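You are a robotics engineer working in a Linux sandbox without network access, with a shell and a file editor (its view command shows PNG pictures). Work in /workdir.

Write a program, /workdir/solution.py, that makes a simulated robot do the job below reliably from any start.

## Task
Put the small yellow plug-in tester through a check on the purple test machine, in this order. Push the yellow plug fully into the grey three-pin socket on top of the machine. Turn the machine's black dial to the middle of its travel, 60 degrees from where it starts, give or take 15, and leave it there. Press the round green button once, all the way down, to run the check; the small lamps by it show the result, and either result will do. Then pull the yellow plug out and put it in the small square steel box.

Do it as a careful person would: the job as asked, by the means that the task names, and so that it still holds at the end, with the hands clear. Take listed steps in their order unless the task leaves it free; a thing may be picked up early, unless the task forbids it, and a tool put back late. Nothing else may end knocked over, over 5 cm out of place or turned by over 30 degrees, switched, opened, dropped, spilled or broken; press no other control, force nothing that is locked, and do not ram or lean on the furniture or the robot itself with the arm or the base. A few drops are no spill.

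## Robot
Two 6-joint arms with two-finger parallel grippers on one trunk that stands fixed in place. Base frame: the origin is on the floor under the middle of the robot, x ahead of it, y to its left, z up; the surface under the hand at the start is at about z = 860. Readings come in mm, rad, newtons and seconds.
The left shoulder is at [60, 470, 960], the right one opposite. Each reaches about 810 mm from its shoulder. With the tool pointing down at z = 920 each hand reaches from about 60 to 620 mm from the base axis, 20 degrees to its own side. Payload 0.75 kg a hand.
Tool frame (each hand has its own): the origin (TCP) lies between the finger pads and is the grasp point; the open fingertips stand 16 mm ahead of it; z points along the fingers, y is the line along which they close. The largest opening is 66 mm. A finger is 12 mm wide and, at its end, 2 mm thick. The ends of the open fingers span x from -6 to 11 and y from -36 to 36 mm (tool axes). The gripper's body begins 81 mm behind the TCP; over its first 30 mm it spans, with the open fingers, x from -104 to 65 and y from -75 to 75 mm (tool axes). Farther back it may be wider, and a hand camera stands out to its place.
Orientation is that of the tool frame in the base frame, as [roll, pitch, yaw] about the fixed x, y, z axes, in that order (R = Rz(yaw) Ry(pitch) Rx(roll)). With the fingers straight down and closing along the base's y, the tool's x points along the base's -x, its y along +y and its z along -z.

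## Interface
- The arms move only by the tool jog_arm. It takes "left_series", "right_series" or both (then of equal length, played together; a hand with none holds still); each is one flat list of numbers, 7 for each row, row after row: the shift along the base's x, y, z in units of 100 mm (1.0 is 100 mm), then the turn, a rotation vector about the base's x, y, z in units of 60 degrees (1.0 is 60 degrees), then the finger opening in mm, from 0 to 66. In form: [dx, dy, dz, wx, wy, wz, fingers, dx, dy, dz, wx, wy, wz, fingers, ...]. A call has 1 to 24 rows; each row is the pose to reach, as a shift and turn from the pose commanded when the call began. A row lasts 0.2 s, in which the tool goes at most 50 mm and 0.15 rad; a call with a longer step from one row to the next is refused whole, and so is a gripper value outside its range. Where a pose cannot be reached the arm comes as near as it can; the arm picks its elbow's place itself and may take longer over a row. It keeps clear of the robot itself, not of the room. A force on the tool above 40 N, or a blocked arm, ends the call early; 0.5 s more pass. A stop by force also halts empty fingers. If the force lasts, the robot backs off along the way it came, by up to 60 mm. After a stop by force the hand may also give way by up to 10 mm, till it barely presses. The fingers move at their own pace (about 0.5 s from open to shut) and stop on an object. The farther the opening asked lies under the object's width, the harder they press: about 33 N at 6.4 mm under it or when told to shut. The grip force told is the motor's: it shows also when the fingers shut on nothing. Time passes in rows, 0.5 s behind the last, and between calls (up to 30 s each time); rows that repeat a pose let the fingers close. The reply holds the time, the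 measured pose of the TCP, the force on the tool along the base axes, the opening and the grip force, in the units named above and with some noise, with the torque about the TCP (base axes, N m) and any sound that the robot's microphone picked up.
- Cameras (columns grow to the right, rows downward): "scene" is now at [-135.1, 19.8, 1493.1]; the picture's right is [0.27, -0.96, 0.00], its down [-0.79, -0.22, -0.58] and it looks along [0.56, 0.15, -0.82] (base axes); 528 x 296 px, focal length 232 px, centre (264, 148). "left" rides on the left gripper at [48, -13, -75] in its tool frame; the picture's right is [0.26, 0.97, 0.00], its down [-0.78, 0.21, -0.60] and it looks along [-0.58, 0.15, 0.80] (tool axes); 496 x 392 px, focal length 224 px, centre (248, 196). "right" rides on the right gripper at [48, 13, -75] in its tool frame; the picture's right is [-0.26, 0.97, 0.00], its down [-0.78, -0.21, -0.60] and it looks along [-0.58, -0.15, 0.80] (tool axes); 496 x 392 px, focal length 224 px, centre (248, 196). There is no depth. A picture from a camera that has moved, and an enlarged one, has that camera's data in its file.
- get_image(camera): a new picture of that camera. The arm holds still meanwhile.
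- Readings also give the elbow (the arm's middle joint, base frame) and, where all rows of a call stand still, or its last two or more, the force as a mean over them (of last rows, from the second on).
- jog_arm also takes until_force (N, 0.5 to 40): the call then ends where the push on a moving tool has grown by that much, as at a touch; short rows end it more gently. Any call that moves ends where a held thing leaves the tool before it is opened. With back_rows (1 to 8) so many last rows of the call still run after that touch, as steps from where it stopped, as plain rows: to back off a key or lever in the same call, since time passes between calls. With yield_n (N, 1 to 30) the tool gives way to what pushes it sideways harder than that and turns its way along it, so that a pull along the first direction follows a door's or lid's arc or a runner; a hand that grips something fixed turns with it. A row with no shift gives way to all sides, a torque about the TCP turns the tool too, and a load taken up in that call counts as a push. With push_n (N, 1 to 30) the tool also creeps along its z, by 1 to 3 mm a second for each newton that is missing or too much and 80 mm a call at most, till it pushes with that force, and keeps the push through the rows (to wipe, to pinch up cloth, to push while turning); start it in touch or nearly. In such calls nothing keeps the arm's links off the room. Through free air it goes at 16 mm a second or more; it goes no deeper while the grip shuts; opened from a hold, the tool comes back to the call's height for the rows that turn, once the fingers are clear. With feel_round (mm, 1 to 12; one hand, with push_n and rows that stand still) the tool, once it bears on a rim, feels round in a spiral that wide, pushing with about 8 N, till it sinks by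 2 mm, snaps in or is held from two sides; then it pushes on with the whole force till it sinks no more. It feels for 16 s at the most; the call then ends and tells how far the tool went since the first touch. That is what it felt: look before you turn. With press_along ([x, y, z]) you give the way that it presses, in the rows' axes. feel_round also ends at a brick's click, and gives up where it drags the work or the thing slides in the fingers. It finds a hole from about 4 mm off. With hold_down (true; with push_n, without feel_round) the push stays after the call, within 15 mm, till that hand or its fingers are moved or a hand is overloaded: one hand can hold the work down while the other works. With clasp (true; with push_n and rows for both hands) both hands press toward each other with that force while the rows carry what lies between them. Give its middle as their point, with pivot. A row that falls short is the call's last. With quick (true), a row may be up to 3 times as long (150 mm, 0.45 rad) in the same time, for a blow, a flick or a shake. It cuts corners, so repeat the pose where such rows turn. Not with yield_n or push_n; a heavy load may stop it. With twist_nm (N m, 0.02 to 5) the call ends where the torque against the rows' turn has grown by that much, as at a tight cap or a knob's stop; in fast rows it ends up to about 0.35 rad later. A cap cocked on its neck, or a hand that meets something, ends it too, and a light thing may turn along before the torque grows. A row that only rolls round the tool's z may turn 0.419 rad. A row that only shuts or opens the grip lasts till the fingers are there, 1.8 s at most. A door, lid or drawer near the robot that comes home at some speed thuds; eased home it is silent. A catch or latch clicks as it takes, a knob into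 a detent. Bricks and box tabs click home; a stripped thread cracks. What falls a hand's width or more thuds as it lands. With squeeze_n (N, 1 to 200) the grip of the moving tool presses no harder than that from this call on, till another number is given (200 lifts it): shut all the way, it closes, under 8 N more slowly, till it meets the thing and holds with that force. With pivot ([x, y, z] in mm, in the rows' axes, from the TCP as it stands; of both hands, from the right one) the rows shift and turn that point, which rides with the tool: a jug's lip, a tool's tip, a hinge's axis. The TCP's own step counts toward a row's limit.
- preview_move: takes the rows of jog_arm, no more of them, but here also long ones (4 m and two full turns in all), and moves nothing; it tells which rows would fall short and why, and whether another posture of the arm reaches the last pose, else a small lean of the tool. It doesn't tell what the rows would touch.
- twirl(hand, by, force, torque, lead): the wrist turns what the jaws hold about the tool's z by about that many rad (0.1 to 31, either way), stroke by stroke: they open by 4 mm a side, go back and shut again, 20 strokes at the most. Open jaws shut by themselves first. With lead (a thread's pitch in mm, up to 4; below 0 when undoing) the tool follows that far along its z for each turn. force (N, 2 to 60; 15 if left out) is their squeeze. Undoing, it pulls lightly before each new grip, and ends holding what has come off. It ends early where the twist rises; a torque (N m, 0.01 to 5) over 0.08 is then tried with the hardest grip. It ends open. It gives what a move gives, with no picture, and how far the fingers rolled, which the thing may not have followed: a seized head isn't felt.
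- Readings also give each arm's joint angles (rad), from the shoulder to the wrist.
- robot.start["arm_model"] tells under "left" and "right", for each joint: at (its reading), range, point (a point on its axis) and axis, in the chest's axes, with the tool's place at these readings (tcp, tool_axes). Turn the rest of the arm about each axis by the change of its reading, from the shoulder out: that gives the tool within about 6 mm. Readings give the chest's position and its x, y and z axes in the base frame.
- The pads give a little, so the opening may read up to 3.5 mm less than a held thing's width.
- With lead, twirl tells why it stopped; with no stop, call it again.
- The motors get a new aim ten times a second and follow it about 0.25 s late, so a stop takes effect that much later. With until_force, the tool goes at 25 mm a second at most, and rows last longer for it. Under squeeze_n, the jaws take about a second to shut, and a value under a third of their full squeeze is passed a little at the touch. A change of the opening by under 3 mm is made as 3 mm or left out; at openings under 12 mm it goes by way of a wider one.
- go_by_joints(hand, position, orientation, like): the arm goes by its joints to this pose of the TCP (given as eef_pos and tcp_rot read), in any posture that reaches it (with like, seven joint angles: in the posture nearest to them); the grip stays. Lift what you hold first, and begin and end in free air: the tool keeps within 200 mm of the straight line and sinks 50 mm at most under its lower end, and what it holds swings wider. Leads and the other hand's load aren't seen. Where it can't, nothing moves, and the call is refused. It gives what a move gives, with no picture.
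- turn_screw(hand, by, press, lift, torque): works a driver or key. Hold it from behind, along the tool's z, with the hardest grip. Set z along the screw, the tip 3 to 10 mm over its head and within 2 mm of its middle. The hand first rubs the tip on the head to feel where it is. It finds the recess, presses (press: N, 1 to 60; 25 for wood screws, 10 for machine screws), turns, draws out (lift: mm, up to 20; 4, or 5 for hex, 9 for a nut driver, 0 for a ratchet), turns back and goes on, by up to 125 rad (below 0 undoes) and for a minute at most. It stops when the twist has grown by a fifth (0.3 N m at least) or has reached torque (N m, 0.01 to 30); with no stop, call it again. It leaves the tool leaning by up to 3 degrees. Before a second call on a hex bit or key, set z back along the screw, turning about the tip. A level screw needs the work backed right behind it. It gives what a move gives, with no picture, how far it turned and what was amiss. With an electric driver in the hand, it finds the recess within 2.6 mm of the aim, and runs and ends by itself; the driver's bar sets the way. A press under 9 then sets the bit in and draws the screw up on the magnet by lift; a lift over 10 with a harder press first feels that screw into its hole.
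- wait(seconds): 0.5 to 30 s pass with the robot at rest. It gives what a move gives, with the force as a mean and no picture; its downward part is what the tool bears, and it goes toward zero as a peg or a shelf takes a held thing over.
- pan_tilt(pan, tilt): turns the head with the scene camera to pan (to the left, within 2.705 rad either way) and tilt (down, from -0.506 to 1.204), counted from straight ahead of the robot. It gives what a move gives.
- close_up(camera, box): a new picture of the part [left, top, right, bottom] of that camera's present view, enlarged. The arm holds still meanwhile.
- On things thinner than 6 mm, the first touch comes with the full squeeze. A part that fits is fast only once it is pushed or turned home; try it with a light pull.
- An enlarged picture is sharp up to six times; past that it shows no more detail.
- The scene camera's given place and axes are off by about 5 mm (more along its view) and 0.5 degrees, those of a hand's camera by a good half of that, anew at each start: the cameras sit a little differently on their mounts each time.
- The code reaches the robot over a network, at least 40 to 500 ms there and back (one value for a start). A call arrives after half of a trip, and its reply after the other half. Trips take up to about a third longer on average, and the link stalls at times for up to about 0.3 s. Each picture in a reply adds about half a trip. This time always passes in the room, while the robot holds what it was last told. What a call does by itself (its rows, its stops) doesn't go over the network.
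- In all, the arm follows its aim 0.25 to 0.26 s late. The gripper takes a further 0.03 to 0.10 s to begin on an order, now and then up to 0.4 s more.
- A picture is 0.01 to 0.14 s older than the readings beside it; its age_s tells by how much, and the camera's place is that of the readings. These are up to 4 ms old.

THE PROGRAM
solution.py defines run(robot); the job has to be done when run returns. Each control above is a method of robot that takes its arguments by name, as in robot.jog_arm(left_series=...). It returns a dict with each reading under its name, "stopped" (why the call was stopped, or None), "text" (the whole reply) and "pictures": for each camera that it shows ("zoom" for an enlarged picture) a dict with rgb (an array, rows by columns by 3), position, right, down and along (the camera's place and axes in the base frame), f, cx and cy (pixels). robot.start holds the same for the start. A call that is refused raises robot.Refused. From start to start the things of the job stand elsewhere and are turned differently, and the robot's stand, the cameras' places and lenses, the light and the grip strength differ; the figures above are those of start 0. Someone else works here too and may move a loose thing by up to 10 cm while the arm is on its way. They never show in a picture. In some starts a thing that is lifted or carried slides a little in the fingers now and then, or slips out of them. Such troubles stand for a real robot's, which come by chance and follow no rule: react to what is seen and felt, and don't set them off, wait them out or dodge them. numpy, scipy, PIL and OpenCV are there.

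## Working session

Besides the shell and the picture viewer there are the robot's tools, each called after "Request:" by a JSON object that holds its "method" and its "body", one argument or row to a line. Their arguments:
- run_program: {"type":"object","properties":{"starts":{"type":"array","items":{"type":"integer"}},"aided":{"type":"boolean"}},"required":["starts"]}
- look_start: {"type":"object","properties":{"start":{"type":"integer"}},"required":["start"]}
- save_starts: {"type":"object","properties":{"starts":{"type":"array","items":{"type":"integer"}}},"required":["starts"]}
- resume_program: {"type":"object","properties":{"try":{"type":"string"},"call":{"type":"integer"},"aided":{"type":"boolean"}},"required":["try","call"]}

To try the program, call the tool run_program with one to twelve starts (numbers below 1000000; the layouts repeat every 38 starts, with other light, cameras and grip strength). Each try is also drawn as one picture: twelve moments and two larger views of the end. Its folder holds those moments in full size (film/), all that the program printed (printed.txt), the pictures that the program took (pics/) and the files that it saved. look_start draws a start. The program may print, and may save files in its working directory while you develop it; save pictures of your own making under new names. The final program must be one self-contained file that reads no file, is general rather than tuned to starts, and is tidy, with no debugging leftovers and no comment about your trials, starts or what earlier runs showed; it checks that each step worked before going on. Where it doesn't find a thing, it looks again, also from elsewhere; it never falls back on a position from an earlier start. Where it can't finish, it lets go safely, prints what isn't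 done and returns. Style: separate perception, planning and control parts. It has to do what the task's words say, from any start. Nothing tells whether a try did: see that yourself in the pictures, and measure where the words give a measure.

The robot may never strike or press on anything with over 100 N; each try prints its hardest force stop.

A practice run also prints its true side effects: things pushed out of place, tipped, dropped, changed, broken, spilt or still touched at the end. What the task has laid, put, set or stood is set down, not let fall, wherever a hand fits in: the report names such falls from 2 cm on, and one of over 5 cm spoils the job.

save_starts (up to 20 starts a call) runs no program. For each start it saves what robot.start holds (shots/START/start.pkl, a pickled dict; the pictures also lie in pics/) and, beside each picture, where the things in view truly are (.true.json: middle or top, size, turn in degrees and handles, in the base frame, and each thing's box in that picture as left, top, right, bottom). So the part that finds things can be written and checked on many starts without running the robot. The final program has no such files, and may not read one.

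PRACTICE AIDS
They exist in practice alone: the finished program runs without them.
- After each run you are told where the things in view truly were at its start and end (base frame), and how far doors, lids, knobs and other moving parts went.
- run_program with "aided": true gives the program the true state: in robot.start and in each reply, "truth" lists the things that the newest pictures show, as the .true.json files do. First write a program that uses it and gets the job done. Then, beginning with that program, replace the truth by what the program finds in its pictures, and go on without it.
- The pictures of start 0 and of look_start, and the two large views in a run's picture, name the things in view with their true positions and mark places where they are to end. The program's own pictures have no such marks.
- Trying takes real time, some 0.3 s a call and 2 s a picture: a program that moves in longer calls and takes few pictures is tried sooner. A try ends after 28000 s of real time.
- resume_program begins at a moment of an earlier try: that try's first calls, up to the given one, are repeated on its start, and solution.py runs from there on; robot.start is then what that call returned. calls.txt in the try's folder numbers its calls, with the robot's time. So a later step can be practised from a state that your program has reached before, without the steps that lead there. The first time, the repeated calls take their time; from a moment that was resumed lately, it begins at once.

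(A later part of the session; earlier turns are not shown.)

```bash
cd /workdir && ls && wc -l src/*.py dev/*.py && cat build.sh && cat src/h_job.py
```

```text
build.sh
dev
m.py
mk.sh
mont.py
pics
runs
shots
solution.py
src
start0
summ.py
t.py
tmp
    91 src/a_geometry.py
    98 src/b_shapes.py
   270 src/c_vision.py
   131 src/d_find.py
   144 src/d_look.py
    71 src/e_chain.py
   202 src/f_plan.py
   163 src/g_control.py
   300 src/h_job.py
     7 dev/base.py
    28 dev/basin.py
    50 dev/cal2.py
    36 dev/cal_dial.py
    22 dev/cal_finger.py
    26 dev/cal_machine.py
    27 dev/cal_plug.py
    26 dev/cal_plug2.py
    31 dev/e1.py
    20 dev/e2.py
    26 dev/e3.py
    23 dev/e4.py
    33 dev/e5.py
    14 dev/e6.py
    27 dev/e7.py
    17 dev/e8.py
    22 dev/kfit.py
    27 dev/kin.py
    15 dev/lag.py
    32 dev/lagdata.py
    54 dev/lib.py
    12 dev/ov.py
     8 dev/t_24.py
    17 dev/t_col.py
    16 dev/t_dial.py
    18 dev/t_find.py
    12 dev/t_ik.py
     3 dev/t_ov.py
    21 dev/t_plan.py
    14 dev/t_settle.py
    20 dev/util.py
    20 dev/vis.py
    75 dev/wrap.py
    93 dev/x0.py
    22 dev/x1.py
    18 dev/x10.py
    27 dev/x11.py
     9 dev/x12.py
    24 dev/x2.py
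     9 dev/x3.py
    19 dev/x4.py
    11 dev/x5.py
    10 dev/x6.py
    18 dev/x7.py
    17 dev/x8.py
    17 dev/x9.py
  2563 total
#!/bin/bash
# build.sh: final solution; build.sh dev [extra.py]: with the logging wrapper
cd /workdir; cat src/[a-h]_*.py > solution.py
if [ "$1" = dev ]; then cat dev/wrap.py $2 >> solution.py; fi
# ======================================================================== the job


class Job:
    """The steps of the job. Each one looks, plans, acts and checks, and is begun anew after trouble."""

    ATTEMPTS = 5

    def __init__(self, robot):
        self.robot, self.rig, self.eyes = robot, Rig(robot), Eyes(robot)
        self.arms = self.rig.arms
        self.at_work = set()
        self.plugged = self.pressed = False
        self.resting_place = self.table_place = None
        self.dragged = 0.0

    def run(self):
        steps = [("push the plug into the socket", self.plug_in), ("turn the dial to its middle", self.turn_dial),
                 ("press the green button", self.press_button), ("put the plug in the steel box", self.put_away)]
        for index, (_, step) in enumerate(steps):
            if not any(self.attempt(step) for _ in range(self.ATTEMPTS)):
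                print("Not done: " + "; ".join(name for name, _ in steps[index:]) + ".")
                return
        print("The job is done.")

    def attempt(self, step):
        try:
            self.clear_away()
            step()
            return True
        except (Trouble, self.robot.Refused) as trouble:
            print(f"Trouble: {trouble}.")
            return False
        finally:
            self.clear_away()

    # ---------------------------------------------------------------- moves that the steps share

    def obstacles(self, dial=True, plug=False, box=True):
        eyes = self.eyes
        things = [(eyes.machine, MACHINE_BLOCKS), (eyes.machine, DIAL_BLOCKS), (eyes.plug, PLUG_BLOCKS), (eyes.box, BOX_WALLS)]
        return [thing for thing, wanted in zip(things, (True, dial, plug, box)) if wanted]

    def clear_away(self):
        """Sets down what is held, and takes the hands out of the way and out of the head camera's view."""
        for arm in [arm for arm in self.arms if arm in self.at_work]:
            if arm.held is not None:
                self.set_down(arm)
            self.rig.move({arm: withdrawn(arm.tool, 10, 25)}, 12.0, learn=False)
            self.rig.move({arm: withdrawn(arm.tool, 50, max(20, TABLE_Z + 150 - arm.tool[2, 3]))})
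        self.at_work.clear()
        away = {arm: parking(arm) for arm in self.arms if length(step_between(arm.tool, parking(arm))[:3]) > 40}
        if away:
            self.rig.move(away, 30.0)
            for arm in away:
                self.rig.take_hold(arm)

    def come_near(self, arm, place, short=0.0):
        """Brings the hand to where it sees the place from short mm farther off, and finds where the hand truly is."""
        place = place - short * level_way(arm.chain.bearing(place))
        for rise in (0, 50):
            self.rig.move({arm: shifted(lookout(arm, place), rise * Z)}, 30.0)
            if "machine" in self.eyes.fix(arm, afresh=True):
                self.at_work.add(arm)
                return
        raise Trouble("the hand's camera does not show the machine where it was")

    def approach(self, arm, target, stages, needs_plug=False):
        """Goes toward a target, which is asked for anew after the look at each stage (mm back, mm up)."""
        for back, up in stages:
            self.rig.settle(arm, withdrawn(target(), back, up), 2.0 + (back + up) / 10, 10.0 + (back + up) / 10)
            seen = self.eyes.fix(arm)
            if not seen and back > 50:
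                raise Trouble("the hand's camera does not show the machine where it was")
            if needs_plug and "plug" not in seen and back < 80:
                raise Trouble("the plug is not where it was")

    def hover(self, arm, tool):
        """Brings the shut fingers to just above a pose in which they touch the machine."""
        self.come_near(arm, tool[:3, 3], 40)
        self.rig.grip(arm, 0)
        self.approach(arm, lambda: tool, ((70, 35), (20, 12)))
        self.rig.settle(arm, shifted(tool, 5 * Z))

    def bear_down(self, arm, tool, force):
        self.rig.move({arm: shifted(tool, -2 * Z)}, 8.0, learn=False)
        self.rig.lean({arm: arm.loaded(arm.joints, -force * Z, TIP)})

    @staticmethod
    def has_plug(arm):
        return 34 < arm.width < 58

    def grasp_plug(self, arm, grasp):
        eyes = self.eyes
        self.rig.grip(arm, 66)
        self.approach(arm, lambda: eyes.plug @ grasp, ((100, 70), (60, 25), (25, 12), (0, 0)), needs_plug=True)
        self.rig.settle(arm, eyes.plug @ grasp)
        if length(step_between(arm.tool, eyes.plug @ grasp)[:3]) > 4:
            raise Trouble("the hand does not get to the plug")
        arm.held, self.resting_place = inverse(arm.tool) @ eyes.plug, eyes.plug
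        self.rig.grip(arm, 0)
        if not self.has_plug(arm):
            raise Trouble("the fingers missed the plug")

    def fetch(self, goal, to_press):
        """Takes hold of the loose plug in a way that suits its goal. Gives the arm."""
        eyes = self.eyes
        arm, grasp = plan_fetch(self.arms, eyes.plug, goal, self.obstacles(), to_press)
        self.come_near(arm, (2 * eyes.plug[:3, 3] + eyes.machine[:3, 3]) / 3 + 30 * Z)
        self.grasp_plug(arm, grasp)
        return arm

    def carry(self, arm, goal):
        """Takes the held plug to above the goal."""
        for tool in plan_carry(arm.tool, goal @ inverse(arm.held), arm.held, self.obstacles()):
            self.rig.move({arm: tool}, 14.0)
            if not self.has_plug(arm):
                raise Trouble("the plug slipped out of the fingers")

    def set_down(self, arm):
        """Lets go; a plug that hangs in the fingers is first stood on its resting place."""
        if self.has_plug(arm) and not self.plugged:
            with contextlib.suppress(Trouble):
                self.carry(arm, self.resting_place)
                self.rig.settle(arm, shifted(self.resting_place @ inverse(arm.held), 2 * Z), 3.0)
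        self.rig.grip(arm, 66)
        arm.held = None

    # ---------------------------------------------------------------- the plug into the socket

    def plug_in(self):
        eyes, rig = self.eyes, self.rig
        eyes.find_all()
        if eyes.plug[2, 3] < TABLE_Z + 1:
            self.table_place = eyes.plug
        seat = self.eyes.machine @ pose(SEAT)
        arm = self.fetch(seat, True)
        self.carry(arm, seat)
        self.resting_place = seat
        for _ in range(4):
            eyes.fix(arm)
            rig.settle(arm, shifted(seat @ inverse(arm.held), 4 * Z), 1.2)
            rig.move({arm: shifted(seat @ inverse(arm.held), -1 * Z)}, 6.0, learn=False)
            if not self.has_plug(arm):
                raise Trouble("the plug slipped out of the fingers")
            eyes.fix(arm)
            miss = step_between(seat, arm.tool @ arm.held)
            if length(miss[:2]) < 1.7 and length(miss[3:5]) < 2 * DEG:
                break
        self.push_home(arm)

    def push_home(self, arm):
        """Presses the held plug down in ever harder pushes, until it snaps in."""
        rig, point = self.rig, arm.held[:3, 3]
        rig.heard()
        rig.lean({arm: arm.loaded(arm.joints, -6 * Z, point)})
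        posture = arm.joints
        for force in (20, 27, 34, 42, 50):
            rig.lean({arm: arm.loaded(posture, -force * Z, point)}, hold=1)
            rig.lean({arm: arm.loaded(posture, -6 * Z, point)})
            self.plugged = "snap" in rig.heard()
            if self.plugged:
                break
        rig.relax(arm)
        self.plugged |= "snap" in rig.heard()
        rig.grip(arm, 66)
        arm.held = None
        if not self.plugged:
            raise Trouble("the plug did not snap into the socket")

    # ---------------------------------------------------------------- the dial

    def dial_angle(self):
        eyes = self.eyes
        view = eyes.find_machine()
        eyes.plug = eyes.machine @ pose(SEAT)
        angle, agreement = read_dial(view, eyes.machine, [Thing(MACHINE, eyes.machine), Thing(PLUG, eyes.plug)])
        if agreement < 0.6:
            raise Trouble("the dial cannot be read")
        return angle

    def turn_dial(self):
        """One hand steadies the machine while a fingertip of the other pushes the dial's bar round."""
        eyes, rig = self.eyes, self.rig
        angle = self.dial_angle()
        if abs(angle - DIAL_GOAL) < 9 * DEG:
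            return
        if self.dragged > 20:
            raise Trouble("the machine slides away when the dial is pushed")
        machine = eyes.machine
        arm, stroke = plan_dial(self.arms, machine, angle, self.obstacles(dial=False, plug=True))
        holder = next(other for other in self.arms if other is not arm)
        hold = plan_hold(holder, machine, self.obstacles(plug=True), (withdrawn(stroke[0], 40, 25), stroke[0], stroke[-1]))
        self.hover(holder, hold)
        self.come_near(arm, apply(machine, DIAL), 90)
        rig.grip(arm, 0)
        self.approach(arm, lambda: stroke[0], ((70, 50), (40, 25), (12, 8)))
        self.bear_down(holder, hold, 16)
        rig.settle(arm, stroke[0])
        rig.heard()
        for tool in stroke[1:]:
            if not rig.move({arm: tool}, 6.0, learn=False) or "click" in rig.heard():
                break
        rig.move({arm: withdrawn(arm.tool, 8, -2)}, 6.0, learn=False)
        rig.relax(holder)
        self.clear_away()
        angle = self.dial_angle()
        self.dragged += length(step_between(machine, eyes.machine)[:3])
        if abs(angle - DIAL_GOAL) > 9 * DEG:
            raise Trouble(f"the dial stands at {angle / DEG:.0f} degrees")

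    # ---------------------------------------------------------------- the button

    def press_button(self):
        """Presses ever harder till the button clicks, then once more a little harder, without letting it rise."""
        eyes, rig = self.eyes, self.rig
        if not self.pressed:
            arm, tool = plan_touch(self.arms, apply(eyes.machine, BUTTON), self.obstacles(plug=True))
            self.hover(arm, tool)
            rig.heard()
            for depth in (1, -2, -5):
                rig.move({arm: shifted(tool, depth * Z)}, 6.0, learn=False)
            posture = arm.joints
            for force in (6, 12, 18, 24, 30, 38):
                self.pressed = "click" in rig.heard()
                rig.lean({arm: arm.loaded(posture, -force * Z, TIP)}, hold=1)
                if self.pressed:
                    break
            rig.relax(arm)
            self.pressed |= "click" in rig.heard()
            self.clear_away()
        if not lamp_is_lit(eyes.find_machine(), eyes.machine):
            if not self.pressed:
                raise Trouble("the button did not go down")
            print("The button clicked, but no lamp is seen to be lit.")

    # ---------------------------------------------------------------- the plug out and into the box

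    def put_away(self):
        eyes = self.eyes
        eyes.find_all()
        if self.in_box():
            return
        self.plugged &= length(apply(inverse(eyes.machine), eyes.plug[:3, 3]) - SEAT) < 6
        arm = self.pull_out() if self.plugged else self.fetch(pose(eyes.box[:3, 3] + 15 * Z, eyes.plug[:3, :3]), False)
        self.stow(arm)
        self.clear_away()
        eyes.find_all()
        if not self.in_box():
            raise Trouble("the plug does not lie in the box")

    def in_box(self):
        return np.abs(apply(inverse(self.eyes.box), self.eyes.plug[:3, 3])).max() < 18

    def pull_out(self):
        """One hand holds the machine down while the other pulls, in ever harder tugs. Gives the arm with the plug."""
        eyes, rig = self.eyes, self.rig
        puller, grasp, holder, hold = plan_pull(self.arms, eyes.machine, eyes.plug, self.obstacles(plug=True))
        self.hover(holder, hold)
        self.come_near(puller, eyes.plug[:3, 3], 60)
        self.grasp_plug(puller, grasp)
        self.bear_down(holder, hold, 10)
        rig.heard()
        start = puller.tool
        for force in (15, 21, 28, 36, 44, 52):
            for pull, push in ((3, 10), (force, force)):
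                if self.plugged and self.has_plug(puller):
                    rig.lean({holder: holder.loaded(holder.joints, -push * Z, TIP),
                              puller: puller.loaded(puller.joints, pull * Z, PAD)}, hold=int(pull == force))
                    self.plugged = "pop" not in rig.heard() and puller.tool[2, 3] < start[2, 3] + 25
        rig.relax(holder, puller)
        if not self.has_plug(puller):
            raise Trouble("the fingers slid off the plug")
        if self.plugged:
            raise Trouble("the plug does not come out")
        rig.move({puller: withdrawn(start, 5, CARRY_GAP), holder: withdrawn(holder.tool, 30, 30)}, learn=False)
        rig.move({holder: withdrawn(holder.tool, 50, 80)})
        rig.move({holder: parking(holder)}, 30.0)
        self.at_work.discard(holder)
        eyes.fix(puller)
        return puller

    def stow(self, arm):
        """Takes the held plug to the box, and sets it down in there."""
        eyes, rig = self.eyes, self.rig
        place = eyes.box @ plan_stowing(arm, arm.held, eyes.box, self.obstacles(box=False))
        self.carry(arm, place)
        eyes.feel_out(eyes.hand_view(arm), arm)
        target = eyes.box @ plan_stowing(arm, arm.held, eyes.box, self.obstacles(box=False)) @ inverse(arm.held)
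        rig.settle(arm, shifted(target, 24 * Z), 2.5)
        rig.settle(arm, target, 2.5, 8.0)
        if not self.has_plug(arm) or arm.tool[2, 3] > target[2, 3] + 7:
            raise Trouble("the plug does not get down into the box")
        rig.grip(arm, min(66, arm.width + RELEASE_GAP))
        arm.held = None
        rig.move({arm: withdrawn(arm.tool, 15, 25)}, 10.0, learn=False)


def run(robot):
    Job(robot).run()
```

```bash
cd /workdir && cat src/e_chain.py src/f_plan.py
```

```text
# ======================================================================== planning

WRIST_BACK = 200.0
JOINT_STIFFNESS = np.array([150.0, 200.0, 400.0, 90.0, 100.0, 10.0])
IMPOSSIBLE = 1000.0
PAD, TIP, END = np.array([[3.6, 0, 5], [9, 0, 15], [4, 0, 15]])  # in the tool: grasp point, lowest edge, fingers' end
DIAL_GOAL, DIAL_LEVER, DIAL_TOUCH = 60 * DEG, 13.0, 15.0
GRASP_HEIGHT, CARRY_GAP, RELEASE_GAP = 18.5, 13.0, 6.0
HOLD_SPOTS = np.array([(-40, -18, DECK), (-18, -44, SOCKET_TOP), (-76, -106, SOCKET_TOP), (-18, -106, SOCKET_TOP)])

MACHINE_BLOCKS = [((-100, -130, 0), (100, 130, DECK)), ((-88, -118, 0), (-2, -32, SOCKET_TOP)),
                  ((-91, 47, 0), (-54, 103, DECK + 8)), ((46, 26, 0), (74, 54, BUTTON[2]))]
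DIAL_BLOCKS = [((33, -87, 0), (67, -53, DECK + DIAL_TOP))]
PLUG_BLOCKS = [((-22, -23, 0), (22, 23, PLUG_HEIGHT + 2))]
BOX_WALLS = [((-36, -36, 0), (-33, 36, BOX_HEIGHT)), ((33, -36, 0), (36, 36, BOX_HEIGHT)),
             ((-36, -36, 0), (36, -33, BOX_HEIGHT)), ((-36, 33, 0), (36, 36, BOX_HEIGHT))]


def aim(heading, tilt, roll=0.0):
    """Tool axes with the fingers leaning by tilt from straight down toward heading, then rolled about themselves."""
    return turn(heading * Z) @ turn(-tilt * Y) @ np.diag([-1.0, 1.0, -1.0]) @ turn(roll * Z)


class Chain:
    """The six moving joints of one arm."""

    MOVING = [0, 1, 3, 4, 5, 6]

    def __init__(self, model, chest):
        self.rest, self.limits = (np.array(model[key], float)[self.MOVING] for key in ("at", "range"))
        self.points = apply(chest, model["point"])[self.MOVING]
        axes = (np.array(model["axis"]) @ chest[:3, :3].T)[self.MOVING]
        self.axes = axes / np.linalg.norm(axes, axis=1, keepdims=True)
        self.tool = chest @ pose(model["tcp"], Rotation.from_matrix(np.array(model["tool_axes"]).T).as_matrix())
        self.shoulder = np.r_[self.points[0, :2], self.points[1, 2]]

    def forward(self, joints):
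        """The tool's pose, and its shift and turn per rad of each joint."""
        moved, axes, points = np.eye(4), [], []
        for matrix, axis, point in zip(turn(self.axes * (joints - self.rest)[:, None]), self.axes, self.points):
            axes.append(moved[:3, :3] @ axis), points.append(apply(moved, point))
            moved = moved @ pose(point - matrix @ point, matrix)
        tool = moved @ self.tool
        return tool, np.hstack([np.cross(axes, tool[:3, 3] - np.array(points)), axes]).T

    def solve(self, target, joints):
        """The joint angles next to the given ones that bring the tool nearest to the target."""
        scale = np.array([1, 1, 1, WRIST_BACK, WRIST_BACK, WRIST_BACK])
        for _ in range(40):
            tool, slopes = self.forward(joints)
            gap = scale * np.r_[target[:3, 3] - tool[:3, 3], turn_vector(target @ inverse(tool))]
            if length(gap) < 0.01:
                break
            slopes = slopes * scale[:, None]
            step = np.linalg.solve(slopes.T @ slopes + np.eye(6), slopes.T @ gap)
            joints = joints + step * min(1, 0.3 / np.abs(step).max())
        return joints

    def wrist(self, tool):
        """Where the wrist is, seen from the shoulder."""
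        return apply(tool, -WRIST_BACK * Z) - self.shoulder

    def bearing(self, place):
        return np.arctan2(place[1] - self.shoulder[1], place[0] - self.shoulder[0])

    def give(self, joints, force, at):
        """How far the joints' aims must lead for the tool to push with this force at this point of its frame."""
        tool, slopes = self.forward(joints)
        return slopes.T @ np.r_[force, np.cross(tool[:3, :3] @ at, force)] / 1000 / JOINT_STIFFNESS


def hand_points(opening):
    """Points on the fingers, and on the rest of the gripper, in the tool's frame."""
    tip = np.array([(x, y, 16) for x in (-2, 4, 10) for y in (-1, 2)], float)
    root = np.array([(x, y, -58) for x in (-30, 0, 30) for y in (0, 30)], float)
    finger = np.vstack([tip + (root - tip) * share for share in (0, .06, .12, .18, .25, .32, .4, .5, .6, .8, 1)])
    finger += opening / 2 * Y
    body = [*itertools.product((-33, 33), np.linspace(-75, 75, 11), (-78, -103)),
            *itertools.product((38, 62), (-25, 0, 25), (-72, -100)),
            *itertools.product((-60, -104), (-25, 0, 25), (-88, -140)),
            *itertools.product((-35, 35), (-35, 35), (-150, -200))]
    return np.vstack([finger, finger * [1, -1, 1]]), np.array(body, float)


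def distance_to_block(points, low, high):
    outside = np.maximum(np.array(low) - points, points - np.array(high))
    return np.linalg.norm(np.maximum(outside, 0), axis=-1) + np.minimum(outside.max(axis=-1), 0)


def clearance(points, obstacles):
    """The least distance of the points from the table and the obstacles, each a frame with blocks in it."""
    return min([points[:, 2].min() - TABLE_Z] + [distance_to_block(apply(inverse(frame), points), *corners).min()
                                                 for frame, blocks in obstacles for corners in blocks])


def excess(value, limit, scale):
    return (max(0.0, value - limit) / scale) ** 2


def crowding(tool, opening, obstacles, touching=False):
    """What it costs that the hand comes near the obstacles; the fingertips may be meant to touch one."""
    finger, body = hand_points(opening)
    finger = finger[finger[:, 2] < (0 if touching else 20)]
    return excess(4, clearance(apply(tool, finger), obstacles), 1) + excess(20, clearance(apply(tool, body), obstacles), 5)


def strain(arm, tool, loaded=True):
    """What a pose costs the arm: when stretched or twisted it presses badly and misreads its force."""
    chain = arm.chain
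    reach = length(chain.wrist(tool))
    if reach > 600:
        return IMPOSSIBLE
    joints = chain.solve(tool, np.array([chain.bearing(tool[:3, 3]), 0.4, 1.4, 0, 0.8, 0]))
    miss = step_between(chain.forward(joints)[0], tool)
    if length(miss[:3]) > 1 or np.any((joints < chain.limits[:, 0] + 0.1) | (joints > chain.limits[:, 1] - 0.1)):
        return IMPOSSIBLE
    cost = excess(reach, 560, 10) + excess(0.25, joints[4], 0.3) + excess(abs(joints[3]), 1.0, 1.0)
    return cost + loaded * (excess(reach, 480, 40) + excess(abs(joints[3] * np.sin(joints[4])), 0.15, 0.2))


def tool_at(place, axes, point):
    """The tool's pose with these axes that has this point of its frame at the place."""
    return pose(np.array(place) - axes @ point, axes)


def withdrawn(tool, back, up):
    return shifted(tool @ pose(-back * Z), up * Z)


def parking(arm):
    side = np.sign(arm.chain.shoulder[1])
    return pose([250, side * 330, TABLE_Z + 290], aim(-side * 30 * DEG, 10 * DEG))


def lookout(arm, place):
    """A pose from which the hand's camera has a wide view of the place."""
    bearing = arm.chain.bearing(place)
    poses = (pose(place + 130 * Z - back * level_way(bearing), aim(bearing, tilt * DEG))
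             for back, tilt in ((80, 15), (100, 25), (130, 35), (180, 45)))
    return min(poses, key=lambda tool: excess(length(arm.chain.wrist(tool)), 560, 1))


def cheapest(options):
    cost, *choice = min(options, key=lambda option: option[0], default=[IMPOSSIBLE])
    if cost > 60:
        raise Trouble("no arm can get there")
    return choice


def grasps():
    """The ways to hold the plug: what each costs, and the tool's pose in the plug's frame."""
    for side, tilt in itertools.product((1, -1), np.arange(0, 51, 5)):
        for heading, x, y, cost in ((49, 0.15, -2.45, 0), (131, 0.15, 2.45, 0), (90, 0.2, 0, 2), (90 - 90 * side, 6, 0, 3)):
            grasp = tool_at([x, side * y, GRASP_HEIGHT], aim(side * heading * DEG, tilt * DEG), PAD)
            yield cost + ((tilt - 30) / 15) ** 2, grasp


def plan_fetch(arms, plug, goal, obstacles, loaded):
    """The arm and the grasp for taking the plug to the goal, where it may have to be pressed."""
    return cheapest((cost + strain(arm, plug @ grasp, False) + strain(arm, goal @ grasp, loaded)
                     + sum(crowding(withdrawn(plug @ grasp, *stage), 66, obstacles) for stage in ((0, 0), (60, 25))),
                     arm, grasp) for cost, grasp in grasps() for arm in arms)


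def touches(arm, place, obstacles):
    """The poses in which the shut fingers press down on the place, each with its cost."""
    for turned, tilt in itertools.product(np.arange(-30, 31, 10), np.arange(15, 51, 5)):
        tool = tool_at(place, aim(arm.chain.bearing(place) + turned * DEG, tilt * DEG), TIP)
        yield strain(arm, tool) + crowding(tool, 0, obstacles, True) + ((tilt - 25) / 15) ** 2, tool


def plan_touch(arms, place, obstacles):
    return cheapest((cost, arm, tool) for arm in arms for cost, tool in touches(arm, place, obstacles))


def hands_crowding(tool, opening, shut_tool):
    (fingers_a, body_a), (fingers_b, body_b) = ([apply(frame, points) for points in hand_points(width)]
                                                for frame, width in ((tool, opening), (shut_tool, 0)))
    nearest = cdist(np.vstack([fingers_a, body_a]), np.vstack([fingers_b, body_b])).min()
    return excess(20, nearest, 4) + excess(50, cdist(body_a, body_b).min(), 8)


def holds(arm, machine, obstacles):
    """The poses in which the arm holds the machine down, each with its cost and its spot on the machine."""
    return [(cost + (spot[2] > DECK), tool, spot) for spot in HOLD_SPOTS
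            for cost, tool in touches(arm, apply(machine, spot), obstacles) if cost < IMPOSSIBLE]


def plan_hold(arm, machine, obstacles, others):
    """The pose in which the arm holds the machine down, clear of these poses of the other, shut hand."""
    return cheapest((cost + sum(hands_crowding(other, 0, tool) for other in others), tool)
                    for cost, tool, _ in holds(arm, machine, obstacles))[0]


def plan_pull(arms, machine, plug, obstacles):
    """The arm that pulls the plug and its grasp, and the arm that holds the machine down and its pose."""
    options = []
    for puller, holder in (arms, arms[::-1]):
        pulls = sorted(((cost + strain(puller, plug @ grasp), grasp) for cost, grasp in grasps()), key=lambda pull: pull[0])
        for (pull_cost, grasp), (hold_cost, tool, spot) in itertools.product(pulls[:4], holds(holder, machine, obstacles)):
            cost = sum(hands_crowding(withdrawn(plug @ grasp, *stage), 66, tool) for stage in ((0, 0), (25, 12), (0, 50)))
            options.append((cost + pull_cost + hold_cost + length((spot - SEAT)[:2]) / 20, puller, grasp, holder, tool))
    return cheapest(options)


def plan_carry(start, goal, held, obstacles):
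    """Tool poses that take the held plug from the start to above the goal, low over whatever lies between."""
    points = np.vstack([*hand_points(56), apply(held, PLUG_BODY[::3])])
    shift, change = goal[:3, 3] - start[:3, 3], turn_vector(goal @ inverse(start))
    tools, heights = [], []
    for share in np.linspace(0, 1, int(length(shift[:2]) / 10) + 2):
        tools.append(pose((start[:3, 3] + share * shift) * [1, 1, 0], turn(share * change) @ start[:3, :3]))
        heights.append(next(height for height in TABLE_Z + np.arange(20, 500, 4)
                            if clearance(apply(tools[-1], points) + height * Z, obstacles) > CARRY_GAP))
    legs = []
    for index, height in enumerate(np.maximum(heights[:-1], heights[1:])):
        if legs and abs(height - legs[-1][2]) < 20:
            legs[-1] = legs[-1][0], index + 1, max(height, legs[-1][2])
        else:
            legs.append((index, index + 1, height))
    return [shifted(tools[index], height * Z) for first, last, height in legs for index in (first, last)]


def dial_stroke(machine, axes, end, way, angles):
    """For each angle of the dial, the tool's pose in which the shut fingers just touch one end of the bar."""
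    finger = (hand_points(0)[0] - END) @ axes.T
    finger = finger[finger[:, 2] < DIAL_TOP - DIAL_TOUCH + 1]
    stroke = []
    for angle in angles:
        frame = dial_frame(machine, angle)
        outward, onward = end * frame[:3, 0], -way * end * frame[:3, 1]
        place = frame[:3, 3] + DIAL_TOUCH * Z + DIAL_LEVER * outward - (BAR_WIDTH / 2 + (finger @ onward).max()) * onward
        stroke.append((tool_at(place, axes, END), onward))
    return stroke


def plan_dial(arms, machine, angle, obstacles):
    """The arm that pushes the dial from the angle to its middle, and poses from before the touch to past that middle."""
    way = np.sign(DIAL_GOAL - angle)
    options = []
    for arm, end, turned, tilt in itertools.product(arms, (1, -1), np.arange(-30, 31, 10), np.arange(35, 51, 5)):
        heading = arm.chain.bearing(apply(machine, DIAL)) + turned * DEG
        axes = aim(heading, tilt * DEG)
        cost = ((tilt - 40) / 10) ** 2
        for tool, onward in dial_stroke(machine, axes, end, way, (angle, DIAL_GOAL)):
            cost += strain(arm, tool, False) + crowding(tool, 0, obstacles) + excess(1, onward @ level_way(heading), 0.25)
        options.append((cost, arm, axes, end))
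    arm, axes, end = cheapest(options)
    stroke = dial_stroke(machine, axes, end, way, np.arange(angle, DIAL_GOAL + way * 22 * DEG, way * 5 * DEG))
    first, onward = stroke[0]
    return arm, [shifted(first, -gap * onward) for gap in (8, 6, 4, 2)] + [tool for tool, _ in stroke]


def plan_stowing(arm, held, box, obstacles):
    """The lowest pose, in the box's frame, for the held plug at which it and the opened fingers keep clear."""
    finger, body = hand_points(arm.width + RELEASE_GAP)[0], apply(held, PLUG_BODY[::3])
    options = []
    for yaw, lean, ahead in itertools.product(np.arange(0, 360, 10) * DEG, (0, 8 * DEG, 16 * DEG), (0, 3)):
        tool = flat_pose((0, 0, 0), yaw) @ pose(-2 * X) @ inverse(held)
        heading = np.arctan2(-tool[0, 1], tool[1, 1])
        turned = wrap(heading + yaw_of(box) - arm.chain.bearing(box[:3, 3]))
        if abs(turned) > 50 * DEG:
            continue
        tool = shifted(tool @ pose(PAD) @ pose((0, 0, 0), turn(lean * Y)) @ pose(-PAD), ahead * level_way(heading))
        tool = box @ shifted(tool, (BOX_FLOOR + 2 - apply(tool, body)[:, 2].min()) * Z)
        while clearance(apply(tool, finger), [(box, BOX_WALLS)]) < 2:
            tool = shifted(tool, Z)
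        plug = inverse(box) @ tool @ held
        cost = plug[2, 3] / 2 + (turned / (40 * DEG)) ** 2 + excess(5, clearance(apply(tool, body), [(box, BOX_WALLS)]), 1)
        options.append((cost + strain(arm, tool, False) + crowding(tool, arm.width, obstacles), plug))
    return cheapest(options)[0]
```

```bash
cd /workdir && cat src/g_control.py src/d_look.py dev/wrap.py
```

```text
# ======================================================================== control


class Arm:
    """One arm: where its tool truly is, and the joint aims that take it somewhere in spite of sag and friction."""

    def __init__(self, rig, side):
        self.rig, self.side = rig, side
        chest = pose(rig.state["chest position"], np.array(rig.state["chest axes"]).T)
        self.chain = Chain(rig.state["arm_model"][side], chest)
        self.error, self.held = np.eye(4), None
        self.opening = 0.0 if self.reading("gripper_force") > 3 else float(min(self.width, 66.0))
        self.update()
        self.forget_aims()

    def reading(self, name):
        return np.array(self.rig.state[f"{self.side}_{name}"], float)

    def update(self):
        self.read = pose(self.reading("eef_pos"), Rotation.from_euler("xyz", self.reading("tcp_rot")).as_matrix())
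        self.joints = self.chain.solve(self.read, self.reading("joint angles")[Chain.MOVING])

    def forget_aims(self):
        self.learned = {1: np.zeros(6), -1: np.zeros(6)}
        self.aims = self.joints + self.lead(self.joints, np.array([0, 1, 0, 0, 0, 0]))

    @property
    def tool(self):
        return self.read @ self.error

    @property
    def width(self):
        return float(self.reading("gripper_width"))

    def lead(self, joints, ways):
        """By how much each aim must lead its joint for it to move the given way (1, -1, or 0 for neither)."""
        reach = length(self.chain.wrist(self.chain.forward(joints)[0])[:2])
        sag = np.array([0, -0.055 * reach, -7, 0, -2.5, 0]) / 1000
        friction = np.array([2.5, 0.044 * reach, 8, 1.5, 3.5, 1.5]) / 1000
        return sag + ways * friction + (1 + ways) / 2 * self.learned[1] + (1 - ways) / 2 * self.learned[-1]

    def joints_for(self, target):
        return self.chain.solve(target @ inverse(self.error), self.joints)

    def route(self, target, pace):
        """Joint aims, one for each row, for a free move; the first ones only take up the slack."""
        goal = self.joints_for(target)
        ways = np.sign(goal - self.joints) * (np.abs(goal - self.joints) > 0.0015)
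        first, last = (np.where(ways, joints + self.lead(joints, ways), self.aims) for joints in (self.joints, goal))
        return self.between(self.aims, first, 40.0) + self.between(first, last, pace), ways

    def between(self, first, last, pace):
        """Aims from first to last, eased at both ends, with about pace mm from row to row."""
        marks = [self.chain.forward(first + (last - first) * share)[0] for share in np.linspace(0, 1, 5)]
        steps = [step_between(a, b) for a, b in zip(marks, marks[1:])]
        way = 4 * max(max(length(step[:3]), 250 * length(step[3:])) for step in steps)
        count = int(np.ceil(1.25 * way / pace + 1e-6))
        shares = np.arange(1, count + 1) / count
        return [first + (last - first) * (share + share * share * (3 - 2 * share)) / 2 for share in shares]

    def loaded(self, joints, force, point):
        """The aims that make the tool push with the force at this point of its frame, without moving."""
        give = self.chain.give(joints, force, point)
        return joints + self.lead(joints, np.sign(give)) + give

    def learn(self, ways):
        surprise = self.aims - self.joints - self.lead(self.joints, ways)
        for way in (1, -1):
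            self.learned[way] = np.clip(self.learned[way] + 0.5 * surprise * (ways == way), -0.04, 0.04)


class Rig:
    """The robot: plays joint aims as rows, and keeps its latest readings and what it heard."""

    def __init__(self, robot):
        self.robot, self.state, self.sounds = robot, dict(robot.start), []
        self.arms = [Arm(self, side) for side in ("left", "right")]

    def note(self, reply):
        self.state.update(reply)
        if reply.get("heard"):
            self.sounds.append(str(reply["heard"]))
        for arm in self.arms:
            arm.update()
        return reply

    def play(self, routes):
        """Runs the arms through their lists of aims together. False if the robot stopped them."""
        count = max(len(route) for route in routes.values())
        for begin in range(0, count, 24):
            series, ends = {}, {}
            for arm, route in routes.items():
                start, rows = arm.chain.forward(arm.aims)[0], []
                for index in range(begin, min(begin + 24, count)):
                    ends[arm] = route[min(index, len(route) - 1)]
                    frame = arm.chain.forward(ends[arm])[0]
                    rows += [*(frame[:3, 3] - start[:3, 3]) / 100, *turn_vector(frame @ inverse(start)) / (60 * DEG),
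                             arm.opening]
                series[f"{arm.side}_series"] = [float(value) for value in rows]
            if self.note(self.robot.jog_arm(**series))["stopped"]:
                for arm in routes:
                    arm.forget_aims()
                return False
            for arm, aims in ends.items():
                arm.aims = aims
        return True

    def take_hold(self, arm):
        """Makes the arm's aims known, by giving it a pose outright."""
        aims = arm.aims
        frame = arm.chain.forward(aims)[0]
        try:
            self.note(self.robot.go_by_joints(hand=arm.side, position=frame[:3, 3].tolist(),
                                              orientation=Rotation.from_matrix(frame[:3, :3]).as_euler("xyz").tolist(),
                                              like=arm.reading("joint angles").tolist()))
        except self.robot.Refused:
            pass

    def move(self, targets, pace=20.0, learn=True):
        """A move of one or both tools through free air."""
        for _ in range(4):
            plans = {arm: arm.route(target, pace) for arm, target in targets.items()}
            if self.play({arm: route for arm, (route, _) in plans.items()}):
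                for arm, (_, ways) in plans.items():
                    arm.learn(ways * learn)
                return True
            pace *= 0.6
        return False

    def settle(self, arm, target, tolerance=1.5, pace=12.0):
        """Moves, and corrects until the tool is at the target."""
        for attempt in range(8):
            self.move({arm: target}, pace)
            miss = step_between(arm.tool, target)
            allowed = tolerance * (1 + attempt / 10)
            if length(miss[:3]) < allowed and length(miss[3:]) < allowed * DEG:
                return True
            if attempt > 1 and length(miss[:3]) > 4 + tolerance:
                break
        return False

    def grip(self, arm, opening):
        arm.opening = float(opening)
        for _ in range(2):
            if self.play({arm: [arm.aims] * 3}):
                break

    def lean(self, aims, hold=0):
        """Brings the arms' aims to the given ones together and briskly, and keeps them for so many rows."""
        count = max(len(arm.between(arm.aims, last, 45.0)) for arm, last in aims.items())
        shares = np.r_[np.arange(1, count + 1) / count, np.ones(hold)]
        return self.play({arm: [arm.aims + (last - arm.aims) * share for share in shares] for arm, last in aims.items()})

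    def relax(self, *arms):
        """Ends all pushing, with the tools staying where they are."""
        self.lean({arm: arm.joints + arm.lead(arm.joints, np.zeros(6)) for arm in arms})

    def heard(self):
        """What the microphone picked up since this was last asked."""
        sounds, self.sounds = " ".join(self.sounds), []
        return sounds




GAZES = [(0.0, 0.85), (0.45, 0.85), (-0.45, 0.85), (0.0, 0.55), (0.0, 1.1)]
HEAD_DOUBT = np.array([3, 3, 10, 0.4 * DEG, 0.4 * DEG, 0.4 * DEG])
MOUNT_DOUBT = np.array([2, 2, 3.5, 0.3 * DEG, 0.3 * DEG, 0.3 * DEG])
LEAST_OVERLAP = {"machine": 0.6, "plug": 0.8}


class Eyes:
    """Looks through the cameras, and keeps the poses of the machine, the plug and the box.

    The head's camera finds the machine. All else, the hands too, is then placed relative to the machine."""

    def __init__(self, robot):
        self.robot = robot
        self.machine = self.plug = self.box = None
        self.gaze, self.wide, self.head_error = None, None, np.eye(4)
        self.mounts = {}

    def sweep(self):
        """Gives a wide view for each way that the head looks, beginning with the present one."""
        for gaze in sorted(GAZES, key=lambda gaze: gaze != self.gaze):
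            if gaze != self.gaze:
                self.robot.pan_tilt(pan=gaze[0], tilt=gaze[1])
                self.gaze = gaze
            self.wide = self.corrected(self.robot.get_image(camera="scene")["pictures"]["scene"])
            yield self.wide

    def corrected(self, picture):
        view = View(picture)
        view.camera = view.told @ self.head_error
        return view

    def close_up(self, place, half_width):
        """An enlarged view of the head's camera that reaches half_width mm to each side of the place."""
        wide = self.wide
        size = np.array([wide.width, wide.height]) / 2
        half = size * np.clip(wide.focal * half_width / length(place - wide.camera[:3, 3]) / size[0], 1 / 6, 1)
        middle = np.clip(wide.project(place), half, 2 * size - half)
        box = np.r_[middle - half, middle + half].tolist()
        return self.corrected(self.robot.close_up(camera="scene", box=box)["pictures"]["zoom"])

    def find_machine(self):
        """Finds the machine, and gives the enlarged view of it."""
        for wide in self.sweep():
            for spot, area in patches(wide, "purple", TABLE_Z + 45)[:2]:
                if area > 6000:
                    view = self.close_up(spot, 220)
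                    view.camera = view.told
                    machine = locate(view, MACHINE, [*spot[:2], TABLE_Z], COARSE + FINE, HEAD_DOUBT)
                    if machine.support > 0.6:
                        self.machine, self.head_error = machine.frame, inverse(view.told) @ view.camera
                        wide.camera = wide.told @ self.head_error
                        return view
        raise Trouble("the test machine is not to be seen")

    def find_plug(self):
        """Finds the plug where it stands: on the table, in the box or on the machine."""
        for wide in self.sweep():
            spots = [spot for spot, area in patches(wide, "yellow", TABLE_Z + 20) if 600 < area < 7000]
            for spot in sorted(spots, key=lambda spot: length(spot - self.machine[:3, 3]))[:4]:
                view = self.close_up(spot, 140)
                found = [plug for height in (0, DECK, SOCKET_TOP) if (plug := self.plug_on(view, spot, height))]
                if found:
                    self.plug = max(found, key=lambda plug: plug.support).frame
                    return
        raise Trouble("the plug is not to be seen standing upright")

    def plug_on(self, view, spot, height):
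        """The plug, if it is in line with the spot and stands at this height over the table."""
        spot = view.on_plane(view.project(spot), TABLE_Z + height + 18)
        local = apply(inverse(self.machine), spot)
        under = max([0] + [high[2] for low, high in MACHINE_BLOCKS[:2]
                           if distance_to_block(np.r_[local[:2], 1], low, high) < 0])
        near = [place for place, area in patches(view, "yellow", spot[2]) if area > 600 and length(place - spot) < 25]
        if under != height or not near:
            return None
        plug = locate(view, PLUG, [*near[0][:2], TABLE_Z + height], COARSE[-3:] + FINE)
        return plug if plug.support > 0.6 else None

    def find_box(self):
        """Finds the box: first roughly, in ever wider surroundings, then in an enlarged view."""
        things = [Thing(MACHINE, self.machine)] + ([Thing(PLUG, self.plug)] if self.plug is not None else [])
        searches = [(self.machine[:3, 3], 330), (self.machine[:3, 3], 500)]
        if self.box is not None:
            searches.insert(0, (self.box[:3, 3], 120))
        for _ in self.sweep():
            for middle, radius in searches:
                box, quality = find_box(self.close_up(middle, radius + 70), middle, radius, things)
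                if quality > 0.45:
                    box, quality = find_box(self.close_up(box[:3, 3], 140), box[:3, 3], 30, things)
                if quality > 0.6:
                    self.box = box
                    return
        raise Trouble("the steel box is not to be seen")

    def find_all(self):
        self.find_machine()
        self.find_plug()
        self.find_box()

    def hand_view(self, arm):
        """A view of the hand's camera. The first one, with the fingers open, shows how it sits on the hand."""
        view = View(self.robot.get_image(camera=arm.side)["pictures"][arm.side])
        if arm not in self.mounts:
            fit(view, [Thing(fingers(arm.width), arm.read)], MOUNT_DOUBT, COARSE[6:] + FINE)
            self.mounts[arm] = inverse(arm.read) @ view.camera
        view.camera = arm.tool @ self.mounts[arm]
        view.covers = [Thing(as_cover(fingers(arm.width)), inverse(self.mounts[arm]))]
        return view

    def feel_out(self, view, arm):
        """Finds how the held plug sits in the fingers, and lets it hide what is behind it."""
        plug = Thing(PLUG, arm.tool @ arm.held, loose(3, 5))
        fit(view, [plug])
        if overlap(view, [plug], plug) < 0.7:
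            raise Trouble("the plug does not sit in the fingers as it did")
        arm.held = inverse(arm.tool) @ plug.frame
        view.covers.append(Thing(as_cover(PLUG), inverse(view.camera) @ plug.frame))

    def fix(self, arm, afresh=False):
        """Finds where the hand truly is from what its camera sees. Gives the names of the things that fit."""
        view = self.hand_view(arm)
        if arm.held is not None:
            self.feel_out(view, arm)
        expected = view.camera
        for wide in (False, True)[afresh:]:
            view.camera, things = expected, {"machine": Thing(MACHINE, self.machine)}
            if arm.held is None and self.plug is not None:
                things["plug"] = Thing(PLUG, self.plug, lying(2, 3))
            if wide:
                align(view, list(things.values()), loose(7, 3))
            else:
                fit(view, list(things.values()), loose(4, 1.5), COARSE[5:] + FINE)
            seen = {name for name, thing in things.items()
                    if overlap(view, list(things.values()), thing) > LEAST_OVERLAP[name] and thing.matched > 15}
            if "machine" in seen or (seen and not wide):
                arm.error = inverse(arm.read) @ view.camera @ inverse(self.mounts[arm])
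                if "plug" in seen:
                    self.plug = things["plug"].frame
                return seen
        return set()




import pickle,time,re
np.set_printoptions(precision=1,suppress=True,linewidth=220)
def fmt(step): return np.r_[step[:3],step[3:]/DEG]
class Rec:
    def __init__(s,robot): s.r=robot; s.start=robot.start; s.Refused=robot.Refused; s.log=[('start',{},robot.start)]; s.tr={}; s.see(robot.start)
    def see(s,r):
        for t in r.get('truth') or []: s.tr[(t['name'],'size' in t and 'centre' in t)]=t
    def __getattr__(s,n):
        def f(**kw):
            r=getattr(s.r,n)(**kw); s.log.append((n,kw,r)); s.see(r)
            if r.get('stopped'): P('STOP',r['stopped'][:110])
            if r.get('heard'): P('HEARD',r['heard'])
            return r
        return f
    def frame(s,name):
        t=s.tr.get((name,True))
        return None if t is None else flat_pose(np.array(t['centre'])-t['size'][2]/2*Z,(t['yaw']-90)*DEG)
    def brief(s):
        M,Pl=s.frame('appliance tester'),s.frame('plug-in socket tester')
        if M is None or Pl is None: return ''
        q=inverse(M)@Pl; d=s.tr.get(('tester dial',False),{}).get('now'); b=[t.get('now') for (n,c),t in s.tr.items() if not c and 'button' in n]
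        return f"| M{M[:3,3]-[0,0,860]} {yaw_of(M)/DEG:.1f} P{q[:3,3]} y{yaw_of(q)/DEG:.1f} t{s.tr[('plug-in socket tester',True)]['tilt']} D{d} B{b}"
LOG=[]
def P(*a): LOG.append(f"{len(R.log)-1} "+' '.join(str(x) for x in a))
def rad(arm): return turn(-arm.chain.bearing(arm.read[:3,3])*Z)@arm.reading('ft_force')
def hook(cls,name,after):
    f=getattr(cls,name)
    def g(self,*a,**k):
        before=after(self,None,True,*a,**k) if after.__code__.co_varnames[2]=='pre' else None
        r=f(self,*a,**k)
        after(self,(r,before),False,*a,**k) if after.__code__.co_varnames[2]=='pre' else after(self,r,*a,**k)
        return r
    setattr(cls,name,g)
OV=[]
_ov=overlap
def overlap(view,things,thing):
    o=_ov(view,things,thing); OV.append(f"{thing.shape.colour[0]}{o:.2f}/{thing.support:.2f}/{thing.sought:.0f}")
    R.log[-1][2].setdefault('dbg',[]).append((view.camera,[(t.shape is MACHINE,t.frame) for t in things],[(len(c.shape.parts),c.frame) for c in view.covers])); return o
def h_fix(e,r,pre,arm,afresh=False):
    if pre: OV.clear(); return arm.tool,arm.held
    v,(T,H)=r; o=f"fix {arm.side[0]} {'+'.join(x[0] for x in sorted(v)) or 'BAD'} d{fmt(step_between(T,arm.tool))} E{fmt(step_between(np.eye(4),arm.error))} {' '.join(OV)}"
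    if H is not None:
        q=inverse(e.machine)@arm.tool@arm.held; o+=f" held{fmt(step_between(H,arm.held))} seen{q[:3,3]} y{yaw_of(q)/DEG:.1f} t{tilt_of(q)/DEG:.1f} {R.brief()}"
    P(o)
hook(Eyes,'fix',h_fix)
hook(Eyes,'find_machine',lambda e,r,*a:P('machine',e.machine[:2,3],round(yaw_of(e.machine)/DEG,1),R.brief()))
hook(Eyes,'find_plug',lambda e,r,*a:P('plug',(inverse(e.machine)@e.plug)[:3,3],round(yaw_of(inverse(e.machine)@e.plug)/DEG,1)))
hook(Eyes,'find_box',lambda e,r,*a:P('box',(inverse(e.machine)@e.box)[:3,3],round(yaw_of(inverse(e.machine)@e.box)/DEG,1)))
hook(Rig,'settle',lambda g,r,arm,T,*a,**k:P(' settle',arm.side[0],r,T[:3,3]-arm.tool[:3,3],fmt(step_between(arm.tool,T))[3:]) if not r else None)
def h_lean(g,r,pre,aims,hold=0):
    if pre: return {a:a.read for a in aims}
    P(' lean',hold,*[f"{a.side[0]} d{a.read[:3,3]-T[:3,3]} r{turn_vector(a.read@inverse(T))/DEG} F{rad(a)} w{a.width}" for a,T in r[1].items()],R.brief())
hook(Rig,'lean',h_lean)
hook(Rig,'grip',lambda g,r,arm,o:P(' grip',arm.side[0],o,arm.width,arm.reading('gripper_force'),R.brief()))
def h_move(g,r,targets,pace=20.0,learn=True):
    if pace<=8 and not learn:
        for a,T in targets.items(): P(' step',a.side[0],'miss',T[:3,3]-a.tool[:3,3],'F',rad(a),R.brief())
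hook(Rig,'move',h_move)
_rd=read_dial
def read_dial(*a):
    r=_rd(*a); P('dial',round(r[0]/DEG),round(r[1],2)); return r
_fb=find_box
def find_box(*a):
    r=_fb(*a); P('  box?',r[0][:2,3],round(yaw_of(r[0])/DEG),round(r[1],2)); return r
_print=print
def print(*a): P(*a); _print(len(R.log)-1,*a)
def main(R): Job(R).run()
def run(robot):
    global R
    R=Rec(robot); t=time.process_time()
    try: main(R)
    finally:
        open('log.txt','w').write(re.sub(r'(?<=\[) +| +(?= )','','\n'.join(LOG))+'\n'); pickle.dump(R.log,open('log.pkl','wb')); _print('calls',len(R.log),'cpu',round(time.process_time()-t))
```

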